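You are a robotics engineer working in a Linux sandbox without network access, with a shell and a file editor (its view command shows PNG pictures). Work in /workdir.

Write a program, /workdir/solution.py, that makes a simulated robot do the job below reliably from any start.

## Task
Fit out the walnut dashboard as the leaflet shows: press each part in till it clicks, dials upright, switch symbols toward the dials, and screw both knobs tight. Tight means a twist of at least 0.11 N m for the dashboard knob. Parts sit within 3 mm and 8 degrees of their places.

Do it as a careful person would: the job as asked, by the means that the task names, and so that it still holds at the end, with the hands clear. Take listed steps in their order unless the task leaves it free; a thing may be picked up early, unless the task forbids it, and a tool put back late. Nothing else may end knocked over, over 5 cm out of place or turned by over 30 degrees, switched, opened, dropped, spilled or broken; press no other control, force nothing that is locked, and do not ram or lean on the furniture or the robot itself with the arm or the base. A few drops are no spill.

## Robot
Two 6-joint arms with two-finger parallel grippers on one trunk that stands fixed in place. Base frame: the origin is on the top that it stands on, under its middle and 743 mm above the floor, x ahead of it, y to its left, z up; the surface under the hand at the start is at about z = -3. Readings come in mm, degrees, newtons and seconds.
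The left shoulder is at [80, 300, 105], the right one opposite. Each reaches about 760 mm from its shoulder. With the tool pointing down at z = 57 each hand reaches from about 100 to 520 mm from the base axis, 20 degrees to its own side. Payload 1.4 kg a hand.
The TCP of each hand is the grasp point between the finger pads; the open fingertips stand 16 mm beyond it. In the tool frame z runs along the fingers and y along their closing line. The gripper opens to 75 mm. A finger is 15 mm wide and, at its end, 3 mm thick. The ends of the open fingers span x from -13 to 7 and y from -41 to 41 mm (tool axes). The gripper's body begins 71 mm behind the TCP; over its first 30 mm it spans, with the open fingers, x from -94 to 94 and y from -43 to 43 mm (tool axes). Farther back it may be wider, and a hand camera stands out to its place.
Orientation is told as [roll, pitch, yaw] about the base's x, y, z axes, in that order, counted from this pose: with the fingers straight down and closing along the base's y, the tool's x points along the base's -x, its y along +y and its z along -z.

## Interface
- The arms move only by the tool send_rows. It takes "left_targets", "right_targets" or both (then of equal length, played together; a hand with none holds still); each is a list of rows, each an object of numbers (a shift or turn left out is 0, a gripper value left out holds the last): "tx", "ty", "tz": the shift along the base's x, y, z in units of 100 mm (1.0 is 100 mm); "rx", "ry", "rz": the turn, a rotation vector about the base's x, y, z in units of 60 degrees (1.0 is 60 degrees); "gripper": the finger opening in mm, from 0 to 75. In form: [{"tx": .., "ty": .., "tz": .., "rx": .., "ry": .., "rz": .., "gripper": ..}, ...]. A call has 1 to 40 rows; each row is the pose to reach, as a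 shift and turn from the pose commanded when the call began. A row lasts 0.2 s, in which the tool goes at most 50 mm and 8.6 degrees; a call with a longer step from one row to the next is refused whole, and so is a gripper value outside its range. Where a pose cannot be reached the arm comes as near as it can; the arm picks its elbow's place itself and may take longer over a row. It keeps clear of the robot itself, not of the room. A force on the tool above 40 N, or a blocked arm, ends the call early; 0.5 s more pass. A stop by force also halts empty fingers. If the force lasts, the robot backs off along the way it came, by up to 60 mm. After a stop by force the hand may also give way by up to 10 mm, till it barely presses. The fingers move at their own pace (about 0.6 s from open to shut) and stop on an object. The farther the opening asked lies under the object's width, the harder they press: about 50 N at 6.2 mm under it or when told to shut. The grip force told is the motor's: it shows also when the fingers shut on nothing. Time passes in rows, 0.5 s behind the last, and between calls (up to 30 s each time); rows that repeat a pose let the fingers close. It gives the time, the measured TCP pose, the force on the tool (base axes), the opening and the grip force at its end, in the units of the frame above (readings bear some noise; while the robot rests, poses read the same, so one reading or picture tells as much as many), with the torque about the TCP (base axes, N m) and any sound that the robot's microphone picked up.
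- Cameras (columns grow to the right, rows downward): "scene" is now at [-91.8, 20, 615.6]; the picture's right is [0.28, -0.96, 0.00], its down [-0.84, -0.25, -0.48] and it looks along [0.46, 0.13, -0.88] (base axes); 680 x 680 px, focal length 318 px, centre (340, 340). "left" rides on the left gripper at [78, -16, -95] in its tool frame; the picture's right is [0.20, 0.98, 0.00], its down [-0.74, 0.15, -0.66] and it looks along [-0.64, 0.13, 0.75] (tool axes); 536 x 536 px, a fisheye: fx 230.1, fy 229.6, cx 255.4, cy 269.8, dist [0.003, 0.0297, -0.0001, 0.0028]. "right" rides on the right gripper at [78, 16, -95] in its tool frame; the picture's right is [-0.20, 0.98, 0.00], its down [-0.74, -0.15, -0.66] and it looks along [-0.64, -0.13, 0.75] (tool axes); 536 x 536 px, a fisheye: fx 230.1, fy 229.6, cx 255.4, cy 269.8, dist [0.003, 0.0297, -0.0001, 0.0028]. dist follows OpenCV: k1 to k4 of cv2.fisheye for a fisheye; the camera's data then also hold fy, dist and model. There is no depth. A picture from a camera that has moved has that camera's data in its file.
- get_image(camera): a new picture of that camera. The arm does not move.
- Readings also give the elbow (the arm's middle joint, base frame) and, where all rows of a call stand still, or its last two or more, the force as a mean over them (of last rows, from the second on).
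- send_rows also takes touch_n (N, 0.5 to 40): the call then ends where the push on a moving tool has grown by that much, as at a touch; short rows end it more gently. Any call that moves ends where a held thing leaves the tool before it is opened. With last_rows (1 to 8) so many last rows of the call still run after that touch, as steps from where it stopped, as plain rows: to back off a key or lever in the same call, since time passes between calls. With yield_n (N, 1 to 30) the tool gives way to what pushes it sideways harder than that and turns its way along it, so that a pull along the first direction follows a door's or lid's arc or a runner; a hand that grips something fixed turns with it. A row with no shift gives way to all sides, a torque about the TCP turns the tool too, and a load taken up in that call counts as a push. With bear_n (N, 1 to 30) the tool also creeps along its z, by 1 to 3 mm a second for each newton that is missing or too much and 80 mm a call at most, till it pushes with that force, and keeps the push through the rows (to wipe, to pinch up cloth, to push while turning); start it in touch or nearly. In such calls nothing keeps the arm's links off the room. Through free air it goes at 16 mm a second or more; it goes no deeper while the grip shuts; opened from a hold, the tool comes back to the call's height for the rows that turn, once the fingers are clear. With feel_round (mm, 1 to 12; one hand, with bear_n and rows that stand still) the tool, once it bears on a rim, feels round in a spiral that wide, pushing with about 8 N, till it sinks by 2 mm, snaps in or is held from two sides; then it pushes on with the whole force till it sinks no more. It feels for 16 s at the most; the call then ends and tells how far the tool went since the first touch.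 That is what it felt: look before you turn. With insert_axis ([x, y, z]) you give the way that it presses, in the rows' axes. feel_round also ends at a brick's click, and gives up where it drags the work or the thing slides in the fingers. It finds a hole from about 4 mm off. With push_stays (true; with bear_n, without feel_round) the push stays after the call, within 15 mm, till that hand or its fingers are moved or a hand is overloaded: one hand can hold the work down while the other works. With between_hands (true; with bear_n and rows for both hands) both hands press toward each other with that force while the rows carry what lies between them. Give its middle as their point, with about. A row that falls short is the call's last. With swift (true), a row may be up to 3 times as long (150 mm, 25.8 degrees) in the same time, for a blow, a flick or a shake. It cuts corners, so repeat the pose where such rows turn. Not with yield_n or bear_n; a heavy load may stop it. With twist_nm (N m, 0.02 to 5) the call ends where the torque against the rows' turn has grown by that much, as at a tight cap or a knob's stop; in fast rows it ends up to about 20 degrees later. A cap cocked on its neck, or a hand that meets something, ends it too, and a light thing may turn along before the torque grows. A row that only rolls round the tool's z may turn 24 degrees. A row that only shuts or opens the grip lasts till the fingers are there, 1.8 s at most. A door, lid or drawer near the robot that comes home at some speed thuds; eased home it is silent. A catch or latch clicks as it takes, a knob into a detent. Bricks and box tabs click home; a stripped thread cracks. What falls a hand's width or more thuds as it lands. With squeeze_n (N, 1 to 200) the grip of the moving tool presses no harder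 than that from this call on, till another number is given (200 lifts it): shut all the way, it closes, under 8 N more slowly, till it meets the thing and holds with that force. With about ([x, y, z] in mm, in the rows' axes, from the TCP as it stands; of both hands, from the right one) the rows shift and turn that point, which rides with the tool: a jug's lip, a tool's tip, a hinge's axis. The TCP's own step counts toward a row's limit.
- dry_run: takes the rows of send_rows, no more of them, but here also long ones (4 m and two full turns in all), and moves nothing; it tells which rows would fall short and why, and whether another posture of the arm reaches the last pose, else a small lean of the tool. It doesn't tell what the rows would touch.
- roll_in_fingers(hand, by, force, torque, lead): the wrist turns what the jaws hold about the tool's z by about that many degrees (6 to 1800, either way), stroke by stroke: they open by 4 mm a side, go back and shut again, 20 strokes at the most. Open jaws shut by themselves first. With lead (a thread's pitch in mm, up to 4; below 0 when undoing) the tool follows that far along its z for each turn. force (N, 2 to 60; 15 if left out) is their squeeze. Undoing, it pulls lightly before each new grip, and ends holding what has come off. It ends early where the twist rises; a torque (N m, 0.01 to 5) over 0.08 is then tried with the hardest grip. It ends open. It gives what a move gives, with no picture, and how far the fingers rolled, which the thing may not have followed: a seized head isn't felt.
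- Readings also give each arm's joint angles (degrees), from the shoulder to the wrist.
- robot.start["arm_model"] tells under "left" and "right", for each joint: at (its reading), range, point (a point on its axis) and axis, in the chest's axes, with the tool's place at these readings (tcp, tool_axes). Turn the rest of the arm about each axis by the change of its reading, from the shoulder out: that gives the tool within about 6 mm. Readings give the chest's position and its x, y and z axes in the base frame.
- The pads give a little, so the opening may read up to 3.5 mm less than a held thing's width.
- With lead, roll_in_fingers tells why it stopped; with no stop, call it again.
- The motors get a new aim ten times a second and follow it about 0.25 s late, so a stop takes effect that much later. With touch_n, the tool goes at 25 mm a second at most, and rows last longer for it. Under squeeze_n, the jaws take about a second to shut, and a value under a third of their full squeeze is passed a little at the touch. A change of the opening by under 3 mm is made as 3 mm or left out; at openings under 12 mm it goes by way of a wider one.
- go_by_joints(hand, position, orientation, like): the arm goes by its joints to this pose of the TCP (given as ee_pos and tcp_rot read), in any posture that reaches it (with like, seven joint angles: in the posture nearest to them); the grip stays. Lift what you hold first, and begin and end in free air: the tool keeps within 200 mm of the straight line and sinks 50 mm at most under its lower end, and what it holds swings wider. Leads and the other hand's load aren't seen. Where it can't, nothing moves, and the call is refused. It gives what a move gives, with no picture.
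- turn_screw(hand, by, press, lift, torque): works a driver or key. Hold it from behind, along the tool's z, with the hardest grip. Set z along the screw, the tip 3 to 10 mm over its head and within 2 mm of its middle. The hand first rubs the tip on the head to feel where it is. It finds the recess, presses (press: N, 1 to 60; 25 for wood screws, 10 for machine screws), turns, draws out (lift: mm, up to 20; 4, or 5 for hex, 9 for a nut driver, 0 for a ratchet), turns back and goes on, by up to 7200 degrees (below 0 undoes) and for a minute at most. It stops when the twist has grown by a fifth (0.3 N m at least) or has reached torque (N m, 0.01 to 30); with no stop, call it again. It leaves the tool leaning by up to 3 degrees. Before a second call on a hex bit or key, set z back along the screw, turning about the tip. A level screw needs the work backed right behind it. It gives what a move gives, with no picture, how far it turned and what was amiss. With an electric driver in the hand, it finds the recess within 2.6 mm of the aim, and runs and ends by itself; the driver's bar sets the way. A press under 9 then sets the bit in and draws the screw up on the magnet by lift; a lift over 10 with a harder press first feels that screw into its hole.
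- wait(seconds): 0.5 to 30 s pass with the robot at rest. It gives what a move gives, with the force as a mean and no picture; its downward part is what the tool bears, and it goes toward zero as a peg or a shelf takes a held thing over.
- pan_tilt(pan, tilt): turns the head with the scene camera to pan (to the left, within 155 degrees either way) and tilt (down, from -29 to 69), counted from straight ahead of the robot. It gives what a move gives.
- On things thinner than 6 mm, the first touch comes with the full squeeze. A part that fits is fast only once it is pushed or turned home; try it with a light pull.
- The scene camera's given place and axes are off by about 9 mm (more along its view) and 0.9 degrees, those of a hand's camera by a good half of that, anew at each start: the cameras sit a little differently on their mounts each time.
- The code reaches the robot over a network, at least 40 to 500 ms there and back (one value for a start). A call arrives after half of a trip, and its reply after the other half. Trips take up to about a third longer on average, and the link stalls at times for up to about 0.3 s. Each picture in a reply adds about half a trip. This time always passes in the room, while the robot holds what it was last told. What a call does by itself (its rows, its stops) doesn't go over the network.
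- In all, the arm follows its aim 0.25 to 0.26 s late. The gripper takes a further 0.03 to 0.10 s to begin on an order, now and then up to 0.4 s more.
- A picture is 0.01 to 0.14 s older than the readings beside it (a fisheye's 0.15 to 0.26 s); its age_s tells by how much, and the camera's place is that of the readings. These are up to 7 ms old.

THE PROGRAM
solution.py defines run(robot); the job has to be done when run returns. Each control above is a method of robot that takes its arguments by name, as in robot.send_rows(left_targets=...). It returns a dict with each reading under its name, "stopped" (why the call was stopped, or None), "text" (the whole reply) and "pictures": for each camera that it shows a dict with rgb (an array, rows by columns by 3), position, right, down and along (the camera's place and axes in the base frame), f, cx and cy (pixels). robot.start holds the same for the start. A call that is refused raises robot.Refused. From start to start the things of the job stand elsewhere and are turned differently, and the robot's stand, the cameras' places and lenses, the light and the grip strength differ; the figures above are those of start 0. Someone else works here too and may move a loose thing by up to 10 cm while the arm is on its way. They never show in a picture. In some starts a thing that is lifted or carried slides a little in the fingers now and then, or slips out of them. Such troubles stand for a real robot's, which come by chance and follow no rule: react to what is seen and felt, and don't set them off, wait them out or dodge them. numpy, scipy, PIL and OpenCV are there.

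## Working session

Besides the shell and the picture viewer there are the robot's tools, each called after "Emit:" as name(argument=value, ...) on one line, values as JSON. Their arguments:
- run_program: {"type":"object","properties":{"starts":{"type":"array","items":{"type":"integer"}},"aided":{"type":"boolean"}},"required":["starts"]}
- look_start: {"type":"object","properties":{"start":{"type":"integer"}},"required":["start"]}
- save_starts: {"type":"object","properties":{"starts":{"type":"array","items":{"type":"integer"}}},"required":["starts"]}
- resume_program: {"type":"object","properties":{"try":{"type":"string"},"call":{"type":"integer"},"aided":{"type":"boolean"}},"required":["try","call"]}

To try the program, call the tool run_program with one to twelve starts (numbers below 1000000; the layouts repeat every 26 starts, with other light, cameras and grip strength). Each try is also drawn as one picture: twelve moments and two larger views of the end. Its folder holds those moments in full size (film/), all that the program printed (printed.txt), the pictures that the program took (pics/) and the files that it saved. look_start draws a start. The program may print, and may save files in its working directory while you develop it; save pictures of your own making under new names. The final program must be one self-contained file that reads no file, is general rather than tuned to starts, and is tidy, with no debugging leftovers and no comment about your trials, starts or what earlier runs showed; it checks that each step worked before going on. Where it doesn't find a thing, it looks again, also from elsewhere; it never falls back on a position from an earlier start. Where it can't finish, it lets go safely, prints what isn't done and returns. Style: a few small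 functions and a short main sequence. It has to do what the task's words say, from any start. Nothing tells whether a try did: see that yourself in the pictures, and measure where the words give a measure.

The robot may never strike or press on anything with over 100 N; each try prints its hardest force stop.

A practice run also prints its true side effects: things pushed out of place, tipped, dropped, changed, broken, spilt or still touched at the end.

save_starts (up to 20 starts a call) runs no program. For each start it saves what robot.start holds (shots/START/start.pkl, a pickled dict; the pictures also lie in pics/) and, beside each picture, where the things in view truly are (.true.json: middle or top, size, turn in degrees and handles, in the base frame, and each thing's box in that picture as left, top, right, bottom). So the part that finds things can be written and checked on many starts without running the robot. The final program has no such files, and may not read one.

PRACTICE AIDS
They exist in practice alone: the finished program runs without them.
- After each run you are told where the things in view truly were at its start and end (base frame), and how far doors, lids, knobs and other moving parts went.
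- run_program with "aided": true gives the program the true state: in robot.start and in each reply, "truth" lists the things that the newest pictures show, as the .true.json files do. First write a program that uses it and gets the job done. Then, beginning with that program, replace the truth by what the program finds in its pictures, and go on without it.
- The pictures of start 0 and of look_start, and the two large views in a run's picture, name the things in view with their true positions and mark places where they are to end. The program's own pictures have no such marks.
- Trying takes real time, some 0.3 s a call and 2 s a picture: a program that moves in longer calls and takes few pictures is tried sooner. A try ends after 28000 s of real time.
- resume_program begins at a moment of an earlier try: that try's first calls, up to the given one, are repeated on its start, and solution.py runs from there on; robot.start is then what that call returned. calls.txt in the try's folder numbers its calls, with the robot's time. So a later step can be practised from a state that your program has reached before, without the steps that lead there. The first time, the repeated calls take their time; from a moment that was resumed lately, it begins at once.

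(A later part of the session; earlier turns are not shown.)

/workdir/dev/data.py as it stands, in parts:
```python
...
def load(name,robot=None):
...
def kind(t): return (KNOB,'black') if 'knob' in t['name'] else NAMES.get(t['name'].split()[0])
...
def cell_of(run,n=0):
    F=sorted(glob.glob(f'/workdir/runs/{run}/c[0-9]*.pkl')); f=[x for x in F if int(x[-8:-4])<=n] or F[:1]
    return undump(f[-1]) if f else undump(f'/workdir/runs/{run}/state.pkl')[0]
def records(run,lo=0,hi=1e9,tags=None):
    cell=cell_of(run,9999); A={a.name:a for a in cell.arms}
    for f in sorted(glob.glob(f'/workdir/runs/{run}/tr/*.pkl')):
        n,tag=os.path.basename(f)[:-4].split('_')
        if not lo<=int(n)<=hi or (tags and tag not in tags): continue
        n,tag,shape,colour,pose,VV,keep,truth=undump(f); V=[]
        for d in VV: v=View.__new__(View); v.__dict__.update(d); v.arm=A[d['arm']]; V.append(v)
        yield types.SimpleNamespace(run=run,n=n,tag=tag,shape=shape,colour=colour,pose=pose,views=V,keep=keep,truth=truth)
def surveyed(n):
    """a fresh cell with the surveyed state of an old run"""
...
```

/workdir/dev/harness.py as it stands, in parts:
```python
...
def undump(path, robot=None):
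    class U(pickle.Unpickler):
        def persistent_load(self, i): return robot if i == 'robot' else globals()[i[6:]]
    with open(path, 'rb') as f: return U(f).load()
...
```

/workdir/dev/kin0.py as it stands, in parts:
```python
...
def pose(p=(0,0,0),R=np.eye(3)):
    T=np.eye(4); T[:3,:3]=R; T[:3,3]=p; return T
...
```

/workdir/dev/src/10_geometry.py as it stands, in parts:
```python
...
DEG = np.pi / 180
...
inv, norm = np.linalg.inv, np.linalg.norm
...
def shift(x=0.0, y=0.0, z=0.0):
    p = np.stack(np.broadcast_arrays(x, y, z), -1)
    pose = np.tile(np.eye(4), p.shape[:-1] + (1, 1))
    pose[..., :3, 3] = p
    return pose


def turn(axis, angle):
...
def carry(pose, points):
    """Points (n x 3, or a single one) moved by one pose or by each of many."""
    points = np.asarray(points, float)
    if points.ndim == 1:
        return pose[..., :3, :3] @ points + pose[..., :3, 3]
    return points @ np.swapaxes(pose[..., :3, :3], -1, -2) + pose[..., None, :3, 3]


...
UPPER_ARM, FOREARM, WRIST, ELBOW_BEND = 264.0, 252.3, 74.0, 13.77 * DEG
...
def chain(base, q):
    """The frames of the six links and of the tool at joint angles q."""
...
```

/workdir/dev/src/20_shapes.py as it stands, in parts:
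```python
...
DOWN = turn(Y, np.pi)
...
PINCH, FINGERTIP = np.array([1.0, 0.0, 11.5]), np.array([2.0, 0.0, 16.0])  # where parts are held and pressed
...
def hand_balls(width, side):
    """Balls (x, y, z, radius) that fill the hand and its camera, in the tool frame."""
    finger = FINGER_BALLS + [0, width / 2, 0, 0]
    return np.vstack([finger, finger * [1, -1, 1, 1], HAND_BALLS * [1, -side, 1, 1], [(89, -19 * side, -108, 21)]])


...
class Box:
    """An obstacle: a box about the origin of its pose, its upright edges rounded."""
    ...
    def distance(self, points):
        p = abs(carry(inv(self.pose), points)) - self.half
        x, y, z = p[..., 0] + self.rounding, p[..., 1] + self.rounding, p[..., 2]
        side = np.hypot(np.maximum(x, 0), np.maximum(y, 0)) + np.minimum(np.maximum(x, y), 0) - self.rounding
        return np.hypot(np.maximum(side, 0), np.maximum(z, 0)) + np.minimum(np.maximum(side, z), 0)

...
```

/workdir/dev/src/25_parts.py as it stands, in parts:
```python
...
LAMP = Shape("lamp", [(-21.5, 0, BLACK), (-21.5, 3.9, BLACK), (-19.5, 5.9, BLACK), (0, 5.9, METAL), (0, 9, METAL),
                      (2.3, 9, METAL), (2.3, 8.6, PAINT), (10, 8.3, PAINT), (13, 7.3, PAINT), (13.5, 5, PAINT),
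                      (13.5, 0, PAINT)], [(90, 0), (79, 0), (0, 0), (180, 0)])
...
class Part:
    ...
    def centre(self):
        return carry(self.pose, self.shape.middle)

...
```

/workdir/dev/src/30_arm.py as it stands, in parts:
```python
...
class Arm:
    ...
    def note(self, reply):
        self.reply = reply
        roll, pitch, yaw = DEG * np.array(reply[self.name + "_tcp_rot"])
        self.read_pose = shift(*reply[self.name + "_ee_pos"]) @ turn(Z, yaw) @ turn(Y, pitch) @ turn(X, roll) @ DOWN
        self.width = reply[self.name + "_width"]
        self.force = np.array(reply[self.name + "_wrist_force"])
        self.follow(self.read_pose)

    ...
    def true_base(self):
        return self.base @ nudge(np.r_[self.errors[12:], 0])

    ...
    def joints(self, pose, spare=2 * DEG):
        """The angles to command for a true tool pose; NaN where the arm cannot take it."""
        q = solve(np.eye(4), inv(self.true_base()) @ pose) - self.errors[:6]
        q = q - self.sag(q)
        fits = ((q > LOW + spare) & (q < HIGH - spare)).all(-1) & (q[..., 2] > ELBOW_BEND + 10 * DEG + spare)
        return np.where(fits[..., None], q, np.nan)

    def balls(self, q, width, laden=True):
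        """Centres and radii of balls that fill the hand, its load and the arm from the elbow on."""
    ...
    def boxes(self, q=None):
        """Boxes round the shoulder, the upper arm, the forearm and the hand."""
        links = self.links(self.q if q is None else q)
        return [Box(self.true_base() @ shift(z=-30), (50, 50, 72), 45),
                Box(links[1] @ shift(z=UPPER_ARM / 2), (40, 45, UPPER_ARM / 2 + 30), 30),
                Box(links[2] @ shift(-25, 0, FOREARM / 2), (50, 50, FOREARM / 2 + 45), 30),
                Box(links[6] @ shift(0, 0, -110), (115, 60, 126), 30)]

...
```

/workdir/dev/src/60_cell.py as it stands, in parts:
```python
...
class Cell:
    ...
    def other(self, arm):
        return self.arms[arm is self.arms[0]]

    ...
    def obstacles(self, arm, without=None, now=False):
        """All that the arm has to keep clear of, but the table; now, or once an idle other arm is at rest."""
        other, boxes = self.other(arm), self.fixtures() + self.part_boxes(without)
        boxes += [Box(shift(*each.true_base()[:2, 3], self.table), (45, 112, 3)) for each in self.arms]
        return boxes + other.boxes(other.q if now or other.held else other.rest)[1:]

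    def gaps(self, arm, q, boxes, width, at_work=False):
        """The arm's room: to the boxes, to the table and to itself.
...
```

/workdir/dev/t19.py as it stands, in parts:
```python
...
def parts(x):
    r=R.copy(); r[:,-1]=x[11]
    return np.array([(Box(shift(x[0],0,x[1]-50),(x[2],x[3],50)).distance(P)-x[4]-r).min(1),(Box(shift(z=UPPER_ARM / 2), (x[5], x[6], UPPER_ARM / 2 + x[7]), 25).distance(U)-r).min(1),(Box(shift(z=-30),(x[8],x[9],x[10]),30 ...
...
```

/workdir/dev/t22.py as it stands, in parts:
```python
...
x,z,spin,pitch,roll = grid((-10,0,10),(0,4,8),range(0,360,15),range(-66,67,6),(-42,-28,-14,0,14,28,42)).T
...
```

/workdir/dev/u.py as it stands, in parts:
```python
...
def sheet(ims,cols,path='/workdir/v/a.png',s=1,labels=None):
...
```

View /workdir/v/a.png

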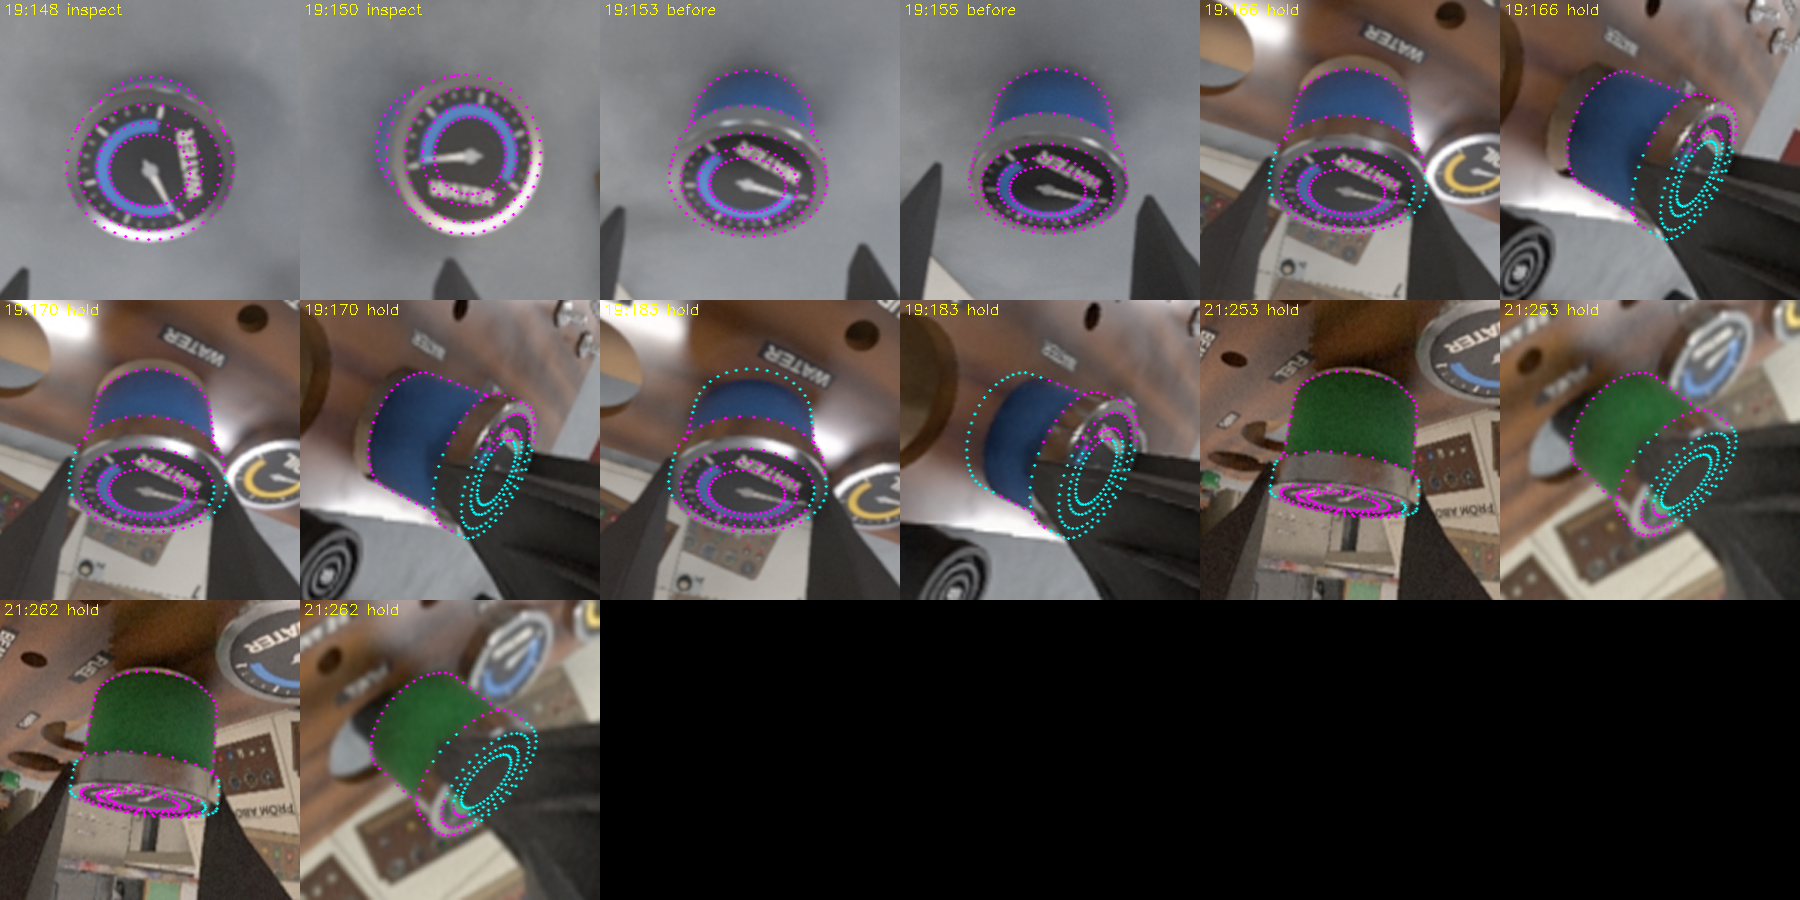

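```bash
cd /workdir/dev; cat lib.py | head -30; python - <<'E' 2>&1 | tail -40
from data import *
cell,log=undump('../runs/016_start21/state.pkl')
print(log[255][3]['left_joint angles'])
cell,log=undump('../runs/016_start16/state.pkl')
L,R=cell.arms
for n in (1061,1069,1077,1086,1088,1089,1090,1094,1096,1097,1102,1105,1107,1109,1111,1115):
    r=log[n-1][3]
    if 'left_ee_pos' not in r: continue
    L.q=R.q=None; L.note(r); R.note(r)
    links=chain(L.base,L.q); hand=hand_balls(L.width,L.side); P=carry(links[6],hand[:,:3]); rl=chain(R.base,R.q)
    up=Box(rl[1]@shift(z=UPPER_ARM / 2), (45, 47, UPPER_ARM / 2 + 45), 30); foot=Box(R.base@shift(z=-92), (43, 112, 50), 15)
    g=[b.distance(P)-np.minimum(hand[:,3],15) for b in (up,foot)]
    c,rad=L.balls(L.q,L.width)
    print(n,[(x.min().round(1),hand[x.argmin()].tolist()) for x in g],'true',[(b.distance(c)-rad).min().round() for b in R.boxes()],r['text'].split('would')[-1][:22] if 'would' in r['text'] else '',(L.q/DEG).round(),(R.q/DEG).round())
print(L.base[:3,3],R.base[:3,3],R.errors,cell.panel[:3,3])
o=[]
for run,lo,hi in (('016_start16',1056,1060),('016_start17',880,888)):
    for r in records(run,lo,hi,['inspect']): o.append(r.views[-1].rgb)
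sheet(o[:4],4)
E
```

```text
import glob
for _f in sorted(glob.glob('/workdir/dev/src/*.py'))+['/workdir/dev/harness.py']:
    exec(compile(open(_f).read(),_f,'exec'))
from u import *
import json
[59.7, 55.1, 0.0, 29.0, 59.8, 89.9, 2.7]
1061 [(np.float64(17.8), [-2.0, -25.5, 14.0, 2.0]), (np.float64(48.5), [4.5, -25.5, 14.0, 2.0])] true [np.float64(45.0), np.float64(38.0), np.float64(131.0), np.float64(55.0)]  meet the other arm; s [-76.  27.  91.   7.  14.  -2.] [-25. -35. 110.  60.   0.   0.]
1069 [(np.float64(13.0), [-2.0, -25.5, 14.0, 2.0]), (np.float64(44.8), [4.5, -25.5, 14.0, 2.0])] true [np.float64(33.0), np.float64(33.0), np.float64(132.0), np.float64(61.0)]  meet the other arm; s [-76.  25.  94.   5.  17.  -7.] [-25. -34. 110.  60.   1.   0.]
1077 [(np.float64(2.9), [-2.0, -25.5, 14.0, 2.0]), (np.float64(8.6), [4.5, -25.5, 14.0, 2.0])] true [np.float64(23.0), np.float64(29.0), np.float64(135.0), np.float64(55.0)]  meet the other arm; s [-78.  31.  91.   4.  13.  -3.] [-25. -35. 110.  60.   0.  -0.]
1086 [(np.float64(14.5), [-82.0, -44.0, -59.0, 10.0]), (np.float64(2.0), [-2.0, -27.5, 14.0, 2.0])] true [np.float64(21.0), np.float64(28.0), np.float64(148.0), np.float64(54.0)]  [-76.  33.  89.  10.  24.  19.] [-25. -35. 110.  60.   0.  -0.]
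1088 [(np.float64(8.3), [-82.0, -44.0, -59.0, 10.0]), (np.float64(-0.6), [-15.0, -30.0, -7.0, 4.5])] true [np.float64(16.0), np.float64(22.0), np.float64(157.0), np.float64(51.0)]  meet the robot's body [-77.  35.  88.   8.  24.  19.] [-25. -35. 110.  60.   0.  -0.]
1089 [(np.float64(8.3), [-82.0, -44.0, -59.0, 10.0]), (np.float64(-0.6), [-15.0, -30.0, -7.0, 4.5])] true [np.float64(16.0), np.float64(22.0), np.float64(157.0), np.float64(51.0)]  meet the other arm; s [-77.  35.  88.   8.  24.  19.] [-25. -35. 110.  60.   0.  -0.]
1090 [(np.float64(8.3), [-82.0, -44.0, -59.0, 10.0]), (np.float64(-0.6), [-15.0, -30.0, -7.0, 4.5])] true [np.float64(16.0), np.float64(22.0), np.float64(157.0), np.float64(51.0)]  meet the other arm; s [-77.  35.  88.   8.  24.  19.] [-25. -35. 110.  60.   0.  -0.]
1094 [(np.float64(8.3), [-82.0, -44.0, -59.0, 10.0]), (np.float64(-0.6), [-15.0, -30.0, -7.0, 4.5])] true [np.float64(16.0), np.float64(22.0), np.float64(157.0), np.float64(51.0)]  meet the robot's body [-77.  35.  88.   8.  24.  19.] [-25. -35. 110.  60.   0.  -0.]
1096 [(np.float64(8.3), [-82.0, -44.0, -59.0, 10.0]), (np.float64(-0.6), [-15.0, -30.0, -7.0, 4.5])] true [np.float64(16.0), np.float64(22.0), np.float64(157.0), np.float64(51.0)]  meet the robot's body [-77.  35.  88.   8.  24.  19.] [-25. -35. 110.  60.   0.  -0.]
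1097 [(np.float64(8.3), [-82.0, -44.0, -59.0, 10.0]), (np.float64(-0.6), [-15.0, -30.0, -7.0, 4.5])] true [np.float64(16.0), np.float64(22.0), np.float64(157.0), np.float64(51.0)]  meet the other arm; s [-77.  35.  88.   8.  24.  19.] [-25. -35. 110.  60.   0.  -0.]
1102 [(np.float64(8.3), [-82.0, -44.0, -59.0, 10.0]), (np.float64(-0.6), [-15.0, -30.0, -7.0, 4.5])] true [np.float64(16.0), np.float64(22.0), np.float64(157.0), np.float64(51.0)]  meet the other arm; s [-77.  35.  88.   8.  24.  19.] [-25. -35. 110.  60.   0.  -0.]
1105 [(np.float64(11.0), [-82.0, -44.2, -59.0, 10.0]), (np.float64(0.6), [-8.0, -28.7, 5.0, 3.0])] true [np.float64(19.0), np.float64(24.0), np.float64(152.0), np.float64(50.0)]  [-76.  34.  87.  11.  24.  18.] [-25. -35. 110.  60.   0.  -0.]
1107 [(np.float64(10.9), [-82.0, -44.2, -59.0, 10.0]), (np.float64(1.3), [-8.0, -28.7, 5.0, 3.0])] true [np.float64(18.0), np.float64(24.0), np.float64(150.0), np.float64(49.0)]  meet the other arm; s [-76.  34.  87.  11.  24.  19.] [-25. -35. 110.  60.   0.  -0.]
1109 [(np.float64(9.6), [-82.0, -44.2, -59.0, 10.0]), (np.float64(-1.1), [-8.0, -28.7, 5.0, 3.0])] true [np.float64(17.0), np.float64(23.0), np.float64(148.0), np.float64(48.0)]  meet the robot's body [-77.  34.  87.  12.  24.  18.] [-25. -35. 110.  60.   0.  -0.]
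Traceback (most recent call last):
  File "<stdin>", line 7, in <module>
IndexError: list index out of range
```

View /workdir/v/a.png

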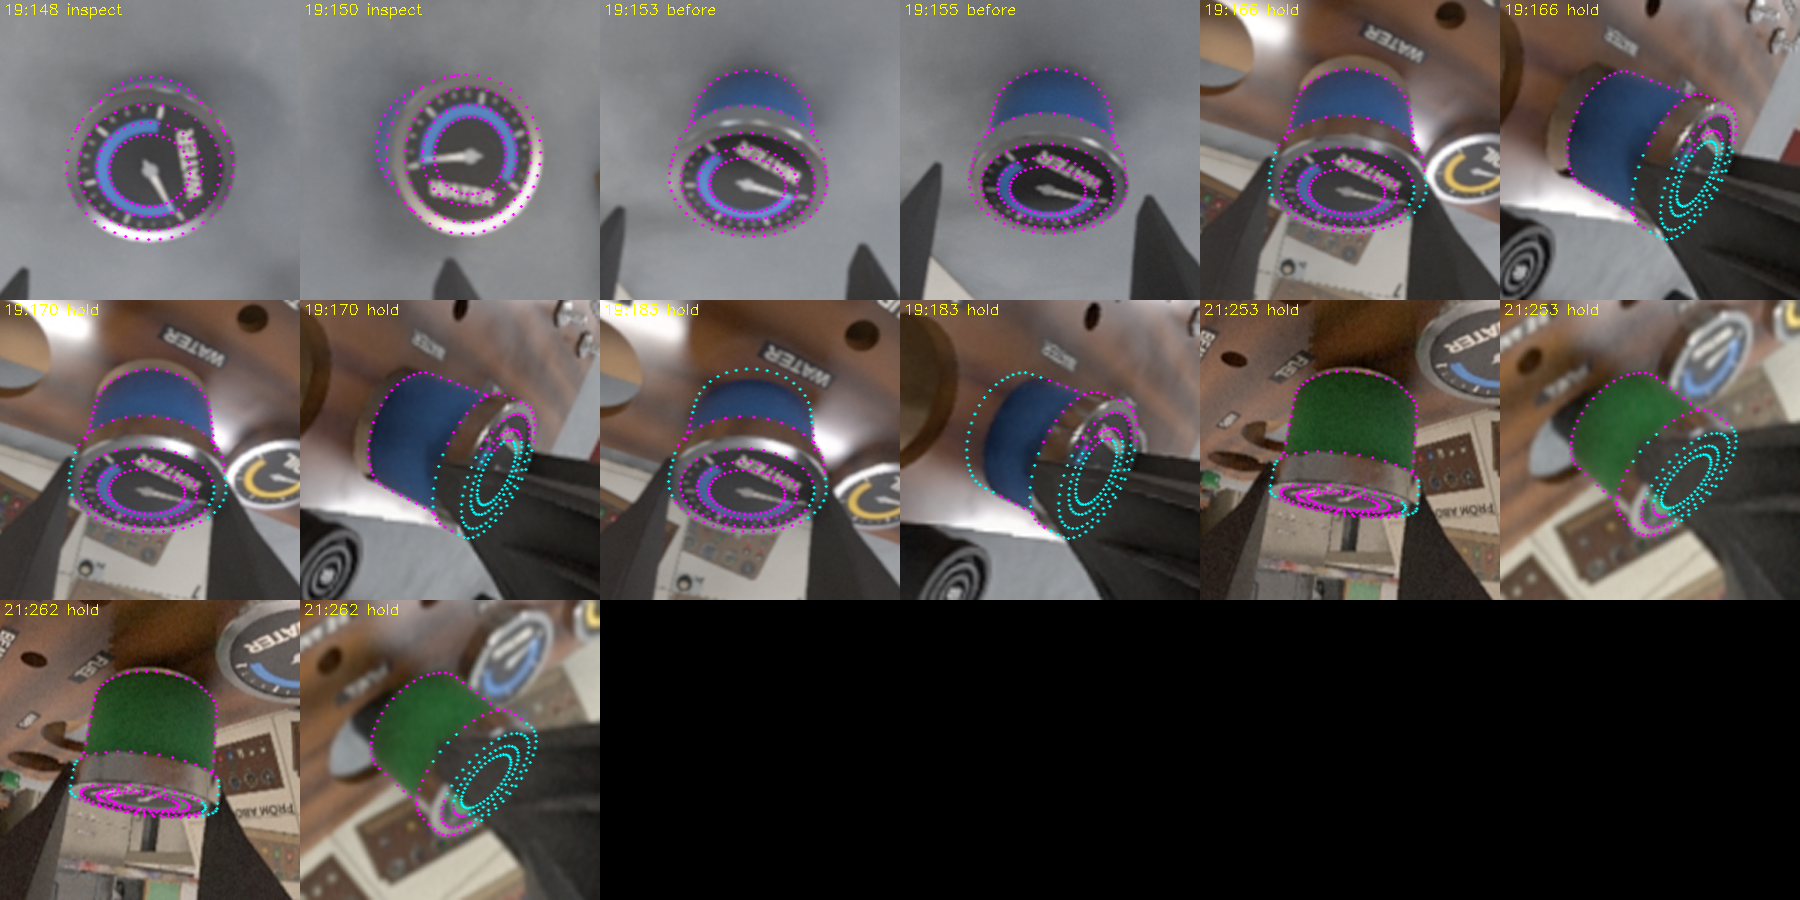

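```bash
cd /workdir/dev; tail -12 ../runs/016_start16/calls.txt | cut -c1-200; python - <<'E' 2>&1 | tail -40
from data import *
o=[]
for run,lo,hi in (('016_start16',1056,1060),('016_start17',880,888)):
    for r in list(records(run,lo,hi,['inspect']))[:2]: o.append(cv2.resize(r.views[-1].rgb,(450,450)))
    c=cell_of(run,lo); R=c.arms[1]
    print(R.base[:3,3],R.true_base()[:3,3],c.panel[:3,3],carry(inv(c.panel),carry(r.pose,r.shape.middle)),carry(r.pose,r.shape.middle),r.pose[:3,2],c.table)
sheet(o[:4],4)
E
```

```text
1098 1924.8 s send_rows
1099 1925.6 s send_rows
1100 1926.4 s send_rows
1101 1927.3 s send_rows
1102 1928.1 s send_rows
1103 1930.6 s send_rows
1104 1932.2 s send_rows
1105 1933.7 s send_rows
1106 1934.8 s go_by_joints
1107 1935.6 s send_rows
1108 1936.5 s go_by_joints
1109 1937.4 s send_rows
[  60. -300.  105.] [  57.11 -301.71  106.19] [ 303.46 -172.82   68.66] [  77.66 -168.6   -60.36] [ 139.29 -259.43    8.3 ] [-0.99 -0.05  0.1 ] -3.3373088801704256
[  60. -300.  105.] [  52.44 -300.47  105.82] [ 282.95 -212.31   67.35] [ 103.52 -119.79  -60.36] [ 153.04 -302.81    6.99] [-0.61 -0.79  0.1 ] -4.651065712727046
```

View /workdir/v/a.png

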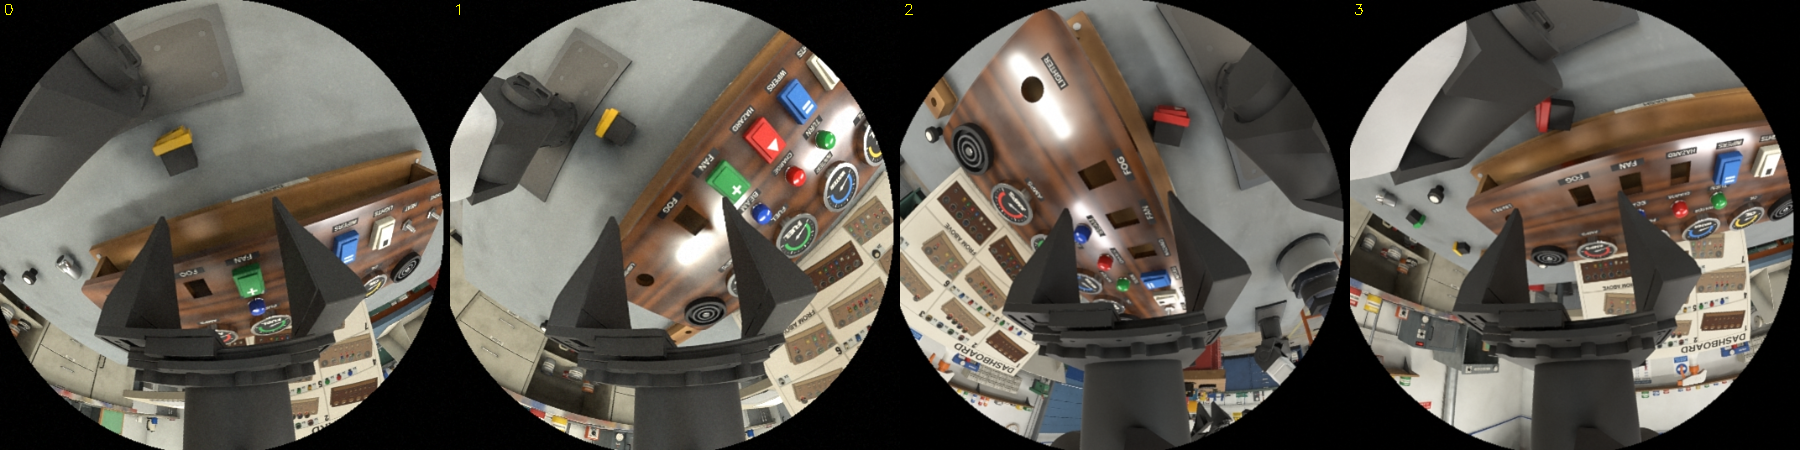

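```bash
cd /workdir/dev; cat t22.py | head -20; cat > t23.py <<'E'
from data import *
def cases():
    for run,n,name in (('016_start16',1055,'yellow switch'),('016_start17',882,'red switch')):
        c=cell_of(run,n); p=[x for x in c.parts if x.name==name][0]
        p.pose=list(records(run,n,n+5,['inspect']))[-1].pose; yield run,c,p
    c,V=surveyed(8)
    for p in c.parts[:6]: p.pose=c.panel@shift(*p.place)
    l=c.parts[8]; l.pose=shift(163,-310,c.table)@turn(Z,1.)@LAMP.rests[0]
    yield '8',c,l
    for p in c.parts[:10]: p.pose=c.panel@shift(*p.place)
    yield '8',c,c.parts[10]
def open_boxes(c,arm,p):
    B=c.obstacles(arm,p)[1:]
    return B+[Box(c.panel@shift(z=-6),(235,95,6),20),Box(c.panel@shift(z=-36),(235,70,36))]+[Box(c.panel@shift(s*229,0,-36),(8,90,36)) for s in(-1,1)]
def G(c,arm,p,T,w,B):
    q=arm.joints(T); ok=np.isfinite(q[:,0]); g=np.full((len(T),4),-99.)
    g[ok,:3]=c.gaps(arm,q[ok],B,w,True)
    o=c.other(arm); hand=hand_balls(w,arm.side); P=carry(chain(arm.base,q[ok])[6],hand[:,:3]); rl=chain(o.base,o.rest)
    up=Box(rl[1]@shift(z=UPPER_ARM / 2), (45, 47, UPPER_ARM / 2 + 45), 30); foot=Box(o.base@shift(z=-92), (43, 112, 50), 15)
    g[ok,3]=(np.minimum(up.distance(P)-16,foot.distance(P))-np.minimum(hand[:,3],15)).min(-1)
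    return g
if __name__=='__main__':
  rng=np.random.default_rng(0)
  for run,c,p in cases():
    N=40000
    for arm in c.arms:
        B=open_boxes(c,arm,p)
        for mode in ('pinch','tip'):
            spin,pitch,roll=rng.uniform([0,-70,-30 if mode=='pinch' else -60],[360,70,30 if mode=='pinch' else 60],(N,3)).T*DEG
            R=turn(Z,spin)@turn(Y,pitch)@turn(X,roll)@DOWN
            if mode=='pinch':
                T=shift(*p.centre())@shift(z=rng.uniform(0,7,N))@R@shift(*-PINCH)
                across=carry(inv(T)@p.pose,p.shape.edges[::5])[...,1]; W=4*np.ceil(abs(across).max(1)/2+1.5)
            else: T=shift(*p.centre())@R@shift(*-FINGERTIP); W=np.zeros(N)
            g=np.zeros((N,4))
            for w in np.unique(W): g[W==w]=G(c,arm,p,T[W==w],w,B)
            m=np.minimum(g[:,[0,2,3]].min(1),np.where(g[:,1]>0,99,-99)); i=m.argmax()
            print(run,p.name,arm.name,mode,[(m>t).sum() for t in(-6,-3,0,4,8)],g[i].round(),'w',W[i],'spin,pitch,roll',(np.array([spin[i],pitch[i],roll[i]])/DEG).round(),'z',T[i,:3,2],(arm.joints(T[i])/DEG).round())
E
python t23.py 2>&1 | sed 's/np.int64//g' | tail -20
```

```text
from data import *
cell,V=surveyed(8)
for p in cell.parts[:10]: p.pose=cell.panel@shift(*p.place)
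p=cell.parts[10]; print(p.centre(),p.pose[:3,2],cell.panel[:3,3],cell.table)
x,z,spin,pitch,roll = grid((-10,0,10),(0,4,8),range(0,360,15),range(-66,67,6),(-42,-28,-14,0,14,28,42)).T
T=shift(*p.centre())@shift(z=z)@turn(Z,spin*DEG)@shift(x)@turn(Y,pitch*DEG)@turn(X,roll*DEG)@DOWN@shift(*-PINCH)
for a in cell.arms:
    q=a.joints(T); ok=np.isfinite(q[:,0]); print(a.name,ok.sum(),norm((p.centre()-a.base[:3,3])[:2]))
    if not ok.any(): continue
    i=np.flatnonzero(ok); op=4*np.ceil(abs(carry(inv(T[i])@p.pose,p.shape.edges[::5])[...,1]).max(1)/2+1.5); G=np.zeros((len(i),3))
    for o in np.unique(op): G[op==o]=cell.gaps(a,q[i[op==o]],cell.obstacles(a,p),o,True)
    for k in np.argsort(-G.min(1))[:12]: j=i[k]; print(x[j],z[j],spin[j],pitch[j],roll[j],op[k],G[k].round(1),(q[j]/DEG).round(),np.isfinite(a.joints(backed_off(T[j]))[0]))
B=cell.obstacles(cell.arms[0],p); vs=sorted(V['survey'],key=lambda v:norm(v.camera[:3,3]-p.centre())-1000*v.shows(p.centre()))
sheet([boxes_on(v,[b for b in B if b.distance(p.centre())<60],p.centre(),110,600) for v in vs[:2]],2)
016_start16 yellow switch left pinch [(0), (0), (0), (0), (0)] [ -8.   8. 234.  -8.] w 56.0 spin,pitch,roll [242. -48.  -6.] z [-0.44 -0.61 -0.66] [-74.  46.  70.  25.  39.  34.]
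016_start16 yellow switch left tip [(217), (107), (42), (3), (0)] [  8.   1. 256.   5.] w 0.0 spin,pitch,roll [336. -42. -48.] z [ 0.11 -0.86 -0.5 ] [-78.  33. 108. -25.   7. -39.]
016_start16 yellow switch right pinch [(64), (28), (9), (1), (0)] [  6.   6.   4. 322.] w 48.0 spin,pitch,roll [97. 23. 13.] z [-0.18 -0.41 -0.89] [ 54.  -0. 139.  69.   7. -40.]
016_start16 yellow switch right tip [(929), (651), (413), (213), (83)] [ 18.   8.  16. 307.] w 0.0 spin,pitch,roll [329. -33. -30.] z [ 0.15 -0.67 -0.72] [ 58.  -3. 141.  78.  31. 107.]
016_start17 red switch left pinch [(0), (0), (0), (0), (0)] [-24.   1. 206. -27.] w 48.0 spin,pitch,roll [ 32.  17. -16.] z [-0.09 -0.39 -0.92] [ -75.   60.   43.   53.    9. -112.]
016_start17 red switch left tip [(0), (0), (0), (0), (0)] [-13.   2. 249. -11.] w 0.0 spin,pitch,roll [319. -46. -35.] z [ 0.07 -0.82 -0.57] [-79.  41.  88.  -8.   4. -27.]
016_start17 red switch right pinch [(0), (0), (0), (0), (0)] [-12.  12. -10. 403.] w 48.0 spin,pitch,roll [325.  -4.  -1.] z [ 0.05 -0.05 -1.  ] [ -9. -31. 150.  61.   1.  29.]
016_start17 red switch right tip [(0), (0), (0), (0), (0)] [ -7.   8.  -3. 339.] w 0.0 spin,pitch,roll [304. -27. -19.] z [-0.04 -0.54 -0.84] [ 25. -17. 147.  72.  27.  94.]
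8 blue lamp left pinch [(0), (0), (0), (0), (0)] [-17.   2. 225. -17.] w 40.0 spin,pitch,roll [282. -42. -18.] z [-0.16 -0.69 -0.7 ] [-74.  56.  54.  29.  21.   6.]
8 blue lamp left tip [(0), (0), (0), (0), (0)] [ -7.   5. 236.  -9.] w 0.0 spin,pitch,roll [309. -43. -22.] z [ 0.1  -0.73 -0.68] [-78.  49.  70.  16.   4. -16.]
8 blue lamp right pinch [(0), (0), (0), (0), (0)] [-12.   7. -11. 434.] w 28.0 spin,pitch,roll [ 57. -14.   9.] z [ 0.01  0.28 -0.96] [-10. -30. 149.  65. -16. -69.]
8 blue lamp right tip [(0), (0), (0), (0), (0)] [ -8.   5.  -7. 366.] w 0.0 spin,pitch,roll [111.  23.  15.] z [-0.1  -0.44 -0.89] [ 47. -10. 149.  65.  13. -59.]
8 blue switch left pinch [(0), (0), (0), (0), (0)] [-45.   1. 231. -26.] w 56.0 spin,pitch,roll [310. -49. -25.] z [ 0.12 -0.79 -0.6 ] [-80.  68.  35.  24.   3. -15.]
8 blue switch left tip [(0), (0), (0), (0), (0)] [-22.   2. 236. -16.] w 0.0 spin,pitch,roll [328. -41. -49.] z [-0.04 -0.87 -0.5 ] [-76.  63.  53.   6.  16. -29.]
8 blue switch right pinch [(92), (22), (9), (0), (0)] [  2.   1.   2. 541.] w 60.0 spin,pitch,roll [357. -25.  20.] z [ 0.42  0.32 -0.85] [-66. -20. 145.  62. -30. -70.]
8 blue switch right tip [(1319), (870), (561), (264), (108)] [ 12.   7.  13. 572.] w 0.0 spin,pitch,roll [247.  37.   1.] z [ 0.25  0.55 -0.8 ] [-80.  12. 134.  66. -18.  28.]
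```

```bash
cd /workdir/dev; ls ../shots/17/pics; cat > t24.py <<'E'
from data import *
import pickle
for n in range(26):
    st=pickle.load(open(f'/workdir/shots/{n}/start.pkl','rb')); T={}
    for f in glob.glob(f'/workdir/shots/{n}/pics/*.true.json'):
        j=json.load(open(f))
        for t in (j if isinstance(j,list) else j['things']): T[(t['name'],*t['centre'])]=t
    for r in glob.glob(f'/workdir/runs/0*_start{n}/state.pkl'):
        if r.split('/')[-2][:3] in('007','011','014','016'):
            s=undump(r); log=s[2] if len(s)==4 else s[1]
            for l in log[:90]:
                for t in l[3].get('truth') or []: T[(t['name'],*t['centre'])]=t
    T=list(T.values()); P=[t for t in T if kind(t)]; S=np.array([st['arm_model'][a]['point'][0][:2] for a in('left','right')])
    d=[t for t in T if 'walnut' in t['name']]
    r=[norm(S-t['centre'][:2],axis=1).min() for t in P]
    print(n,S[1].round(),d[0]['centre'][:2] if d else '',len({(t['name'],t['centre'][0]//20*('knob' in t['name'] or 'air' in t['name'])) for t in P}),[(t['name'],t['centre'][:2],int(x)) for t,x in zip(P,r) if x<135 or x>540])
E
python t24.py 2>&1 | tail -28
```

```text
000_left.json
000_left.png
000_left.true.json
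000_right.json
000_right.png
000_right.true.json
000_scene.json
000_scene.png
000_scene.true.json
0 [  60. -300.]  18 [('fan switch', [119.0, -212.0], 105), ('red warning lamp', [565.0, -89.0], 547)]
1 [  60. -300.]  18 [('fuel dial gauge', [531.0, 637.0], 579), ('fog switch', [605.0, -83.0], 586), ('red warning lamp', [151.0, -230.0], 114)]
2 [  60. -300.]  17 [('lights switch', [521.0, -682.0], 598), ('wipers switch', [178.0, -241.0], 131), ('hazard switch', [466.0, -730.0], 591), ('dashboard knob', [624.0, -529.0], 608)]
3 [  60. -300.]  17 [('air vent', [542.0, 598.0], 566), ('red warning lamp', [652.0, -180.0], 604), ('dashboard knob', [609.0, -70.0], 595)]
4 [  60. -300.]  18 []
5 [  60. -300.]  17 [('wipers switch', [175.0, -331.0], 119)]
6 [  60. -300.]  18 [('cigar lighter', [613.0, -424.0], 566)]
7 [  60. -300.]  17 [('wipers switch', [565.0, -646.0], 612), ('green warning lamp', [459.0, -665.0], 540), ('cigar lighter', [163.0, -328.0], 106)]
8 [  60. -300.]  17 [('fog switch', [480.0, -727.0], 598), ('blue warning lamp', [163.0, -310.0], 103), ('wipers switch', [153.0, -386.0], 126)]
9 [  60. -300.]  17 [('amps dial gauge', [450.0, 731.0], 581), ('hazard switch', [636.0, -248.0], 578)]
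10 [  60. -300.]  17 [('lights switch', [156.0, -264.0], 102)]
11 [  60. -300.]  16 [('dashboard knob', [544.0, -675.0], 612)]
12 [  60. -300.]  16 [('cigar lighter', [656.0, -432.0], 610)]
13 [  60. -300.]  17 [('green warning lamp', [410.0, -715.0], 542), ('dashboard knob', [561.0, -633.0], 601)]
14 [  60. -300.]  18 [('water dial gauge', [165.0, 243.0], 119), ('air vent', [129.0, 403.0], 123), ('wipers switch', [630.0, -195.0], 579)]
15 [  60. -300.]  18 [('amps dial gauge', [153.0, 213.0], 127), ('lights switch', [564.0, -52.0], 561), ('red warning lamp', [175.0, -240.0], 129)]
16 [  60. -300.]  17 [('fuel dial gauge', [170.0, 303.0], 110), ('fog switch', [137.0, -263.0], 85), ('green warning lamp', [551.0, -626.0], 589)]
17 [  60. -300.]  17 [('air vent', [550.0, 32.0], 558), ('hazard switch', [150.0, -300.0], 90), ('green warning lamp', [35.0, -423.0], 125)]
18 [  60. -300.]  17 [('cigar lighter', [534.0, -621.0], 572)]
19 [  60. -300.]  16 [('oil dial gauge', [157.0, 216.0], 128), ('air vent', [571.0, 484.0], 543), ('dashboard knob', [624.0, -250.0], 566)]
20 [  60. -300.]  18 [('water dial gauge', [169.0, 303.0], 109), ('air vent', [613.0, 132.0], 577), ('cigar lighter', [44.0, -427.0], 128)]
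21 [  60. -300.]  18 [('amps dial gauge', [153.0, 249.0], 106), ('fan switch', [442.0, -711.0], 561), ('dashboard knob', [127.0, -389.0], 111)]
22 [  60. -300.]  18 [('fan switch', [138.0, -238.0], 99), ('fog switch', [159.0, -349.0], 110)]
23 [  60. -300.]  17 []
24 [  60. -300.]  16 []
25 [  60. -300.]  16 [('dashboard knob', [136.0, -219.0], 111)]
```

```bash
cd /workdir/runs; awk '$1>=638 && $1<=670' 016_start23/trace.txt | grep register; echo; cat 01[46]*/trace.txt | grep " sink " | awk '{print $4, $5,$6,$7}' | awk '$4>0.6 || $3<$2-4' | tr '\n' ';'; echo; cat 01[46]*/trace.txt | grep " peck " | awk '{print $4}' | sort | uniq -c;  cat 01[46]*/trace.txt | grep " register " | awk '{print $4}' | sort -n | uniq -c | tr '\n' ' '; cd ../dev; cat full.py; python full.py 016_start23:647 2>&1 | tail -3
```

```text
641 register right 7 [-0.3 0.3 0.1 0.2 -0. 0.2]
642 register left 5 [0.1 0.2 -0.2 0.2 0.2 0.3]
646 register right 8 [-0.1 -0. 0. 0.1 -0. 0. ]
647 register left 6 [0.1 0.4 -0.1 0.2 0.1 0.2]
656 register right 9 [-0.8 0.3 0.1 0.3 0.1 0.7]
657 register left 6 [0.1 0.5 -0.1 0.2 0.2 0.3]
659 register right 8 [0.1 -0.1 0.2 0.3 0. 0.2]
660 register left 5 [0.1 0.4 -0.1 0.2 -0.1 0.1]
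667 register right 9 [-0.3 0.3 -0.2 -0. -0. 0.3]
668 register left 8 [0.1 0.2 -0.2 0.4 0.3 0.3]

lamp 10 10 7.80;lamp 15 15 6.57;switch 13 13 0.65;dial 20 20 0.79;dial 22 22 0.92;lamp 8 0 -1.00;lamp 8 0 -1.00;lamp 8 8 3.75;switch 13 13 0.83;switch 12 12 0.88;dial 20 20 0.64;vent 21 21 0.97;lamp 10 6 4.71;lamp 14 14 5.13;lamp 10 10 8.60;switch 13 12 0.72;dial 23 22 0.80;vent 22 22 0.99;lamp 13 12 10.79;lamp 8 8 5.28;switch 13 10 0.90;switch 14 13 0.77;dial 22 22 0.90;lamp 9 9 4.72;switch 12 12 0.86;lamp 11 11 9.27;lamp 9 8 5.94;switch 12 12 0.91;switch 13 13 0.70;lighter 14 14 0.98;dial 21 20 0.97;vent 22 22 0.99;lamp 9 1 -0.00;lamp 11 11 9.36;lamp 10 10 7.16;switch 13 13 0.62;lighter 14 14 0.85;dial 21 21 0.93;dial 22 22 0.86;lamp 13 13 5.57;lamp 9 9 0.79;lamp 12 12 11.05;lamp 8 8 0.98;lamp 12 12 10.59;switch 12 12 0.85;
     51 dial
     29 knob
     39 lamp
      9 lighter
     53 switch
     20 vent
     23 0      73 1     115 2     160 3     152 4     159 5     147 6     110 7      81 8      47 9      25 10      16 11       9 12       1 13 from data import *
o=[];lab=[]
for spec in sys.argv[1:]:
    run,n=spec.split(':')[:2]; cell=cell_of(run,int(n))
    for r in records(run,int(n),int(n)):
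        for v in r.views[-int((spec.split(':')+[2])[2]):]:
            m=cv2.resize(v.rgb,None,fx=1.6,fy=1.6,interpolation=cv2.INTER_CUBIC); f=lambda P:((v.project(P)*1.6+.3)*8).astype(np.int32)
            for L in LABELS: cv2.polylines(m,[f(carry(cell.panel,L+np.array([(-15,-3.75,0),(15,-3.75,0),(15,3.75,0),(-15,3.75,0)])))],True,(0,255,0),1,cv2.LINE_AA,3)
            for p in named_labels(cell,v,True)[1]: cv2.circle(m,(p*1.6).astype(int).tolist(),3,(255,0,0),-1)
            cv2.drawContours(m,cv2.findContours(cv2.resize(v.field,None,fx=1.6,fy=1.6),cv2.RETR_LIST,cv2.CHAIN_APPROX_NONE)[0],-1,(0,255,255),1)
            if r.pose is not None:
                for p in f(carry(r.pose,r.shape.edges[r.shape.aspect(carry(inv(r.pose),v.camera[:3,3]))[0]])): cv2.circle(m,p.tolist(),5,(255,0,255),-1,cv2.LINE_AA,3)
            o.append(m); lab.append(spec)
sheet(o,2,labels=lab)
```

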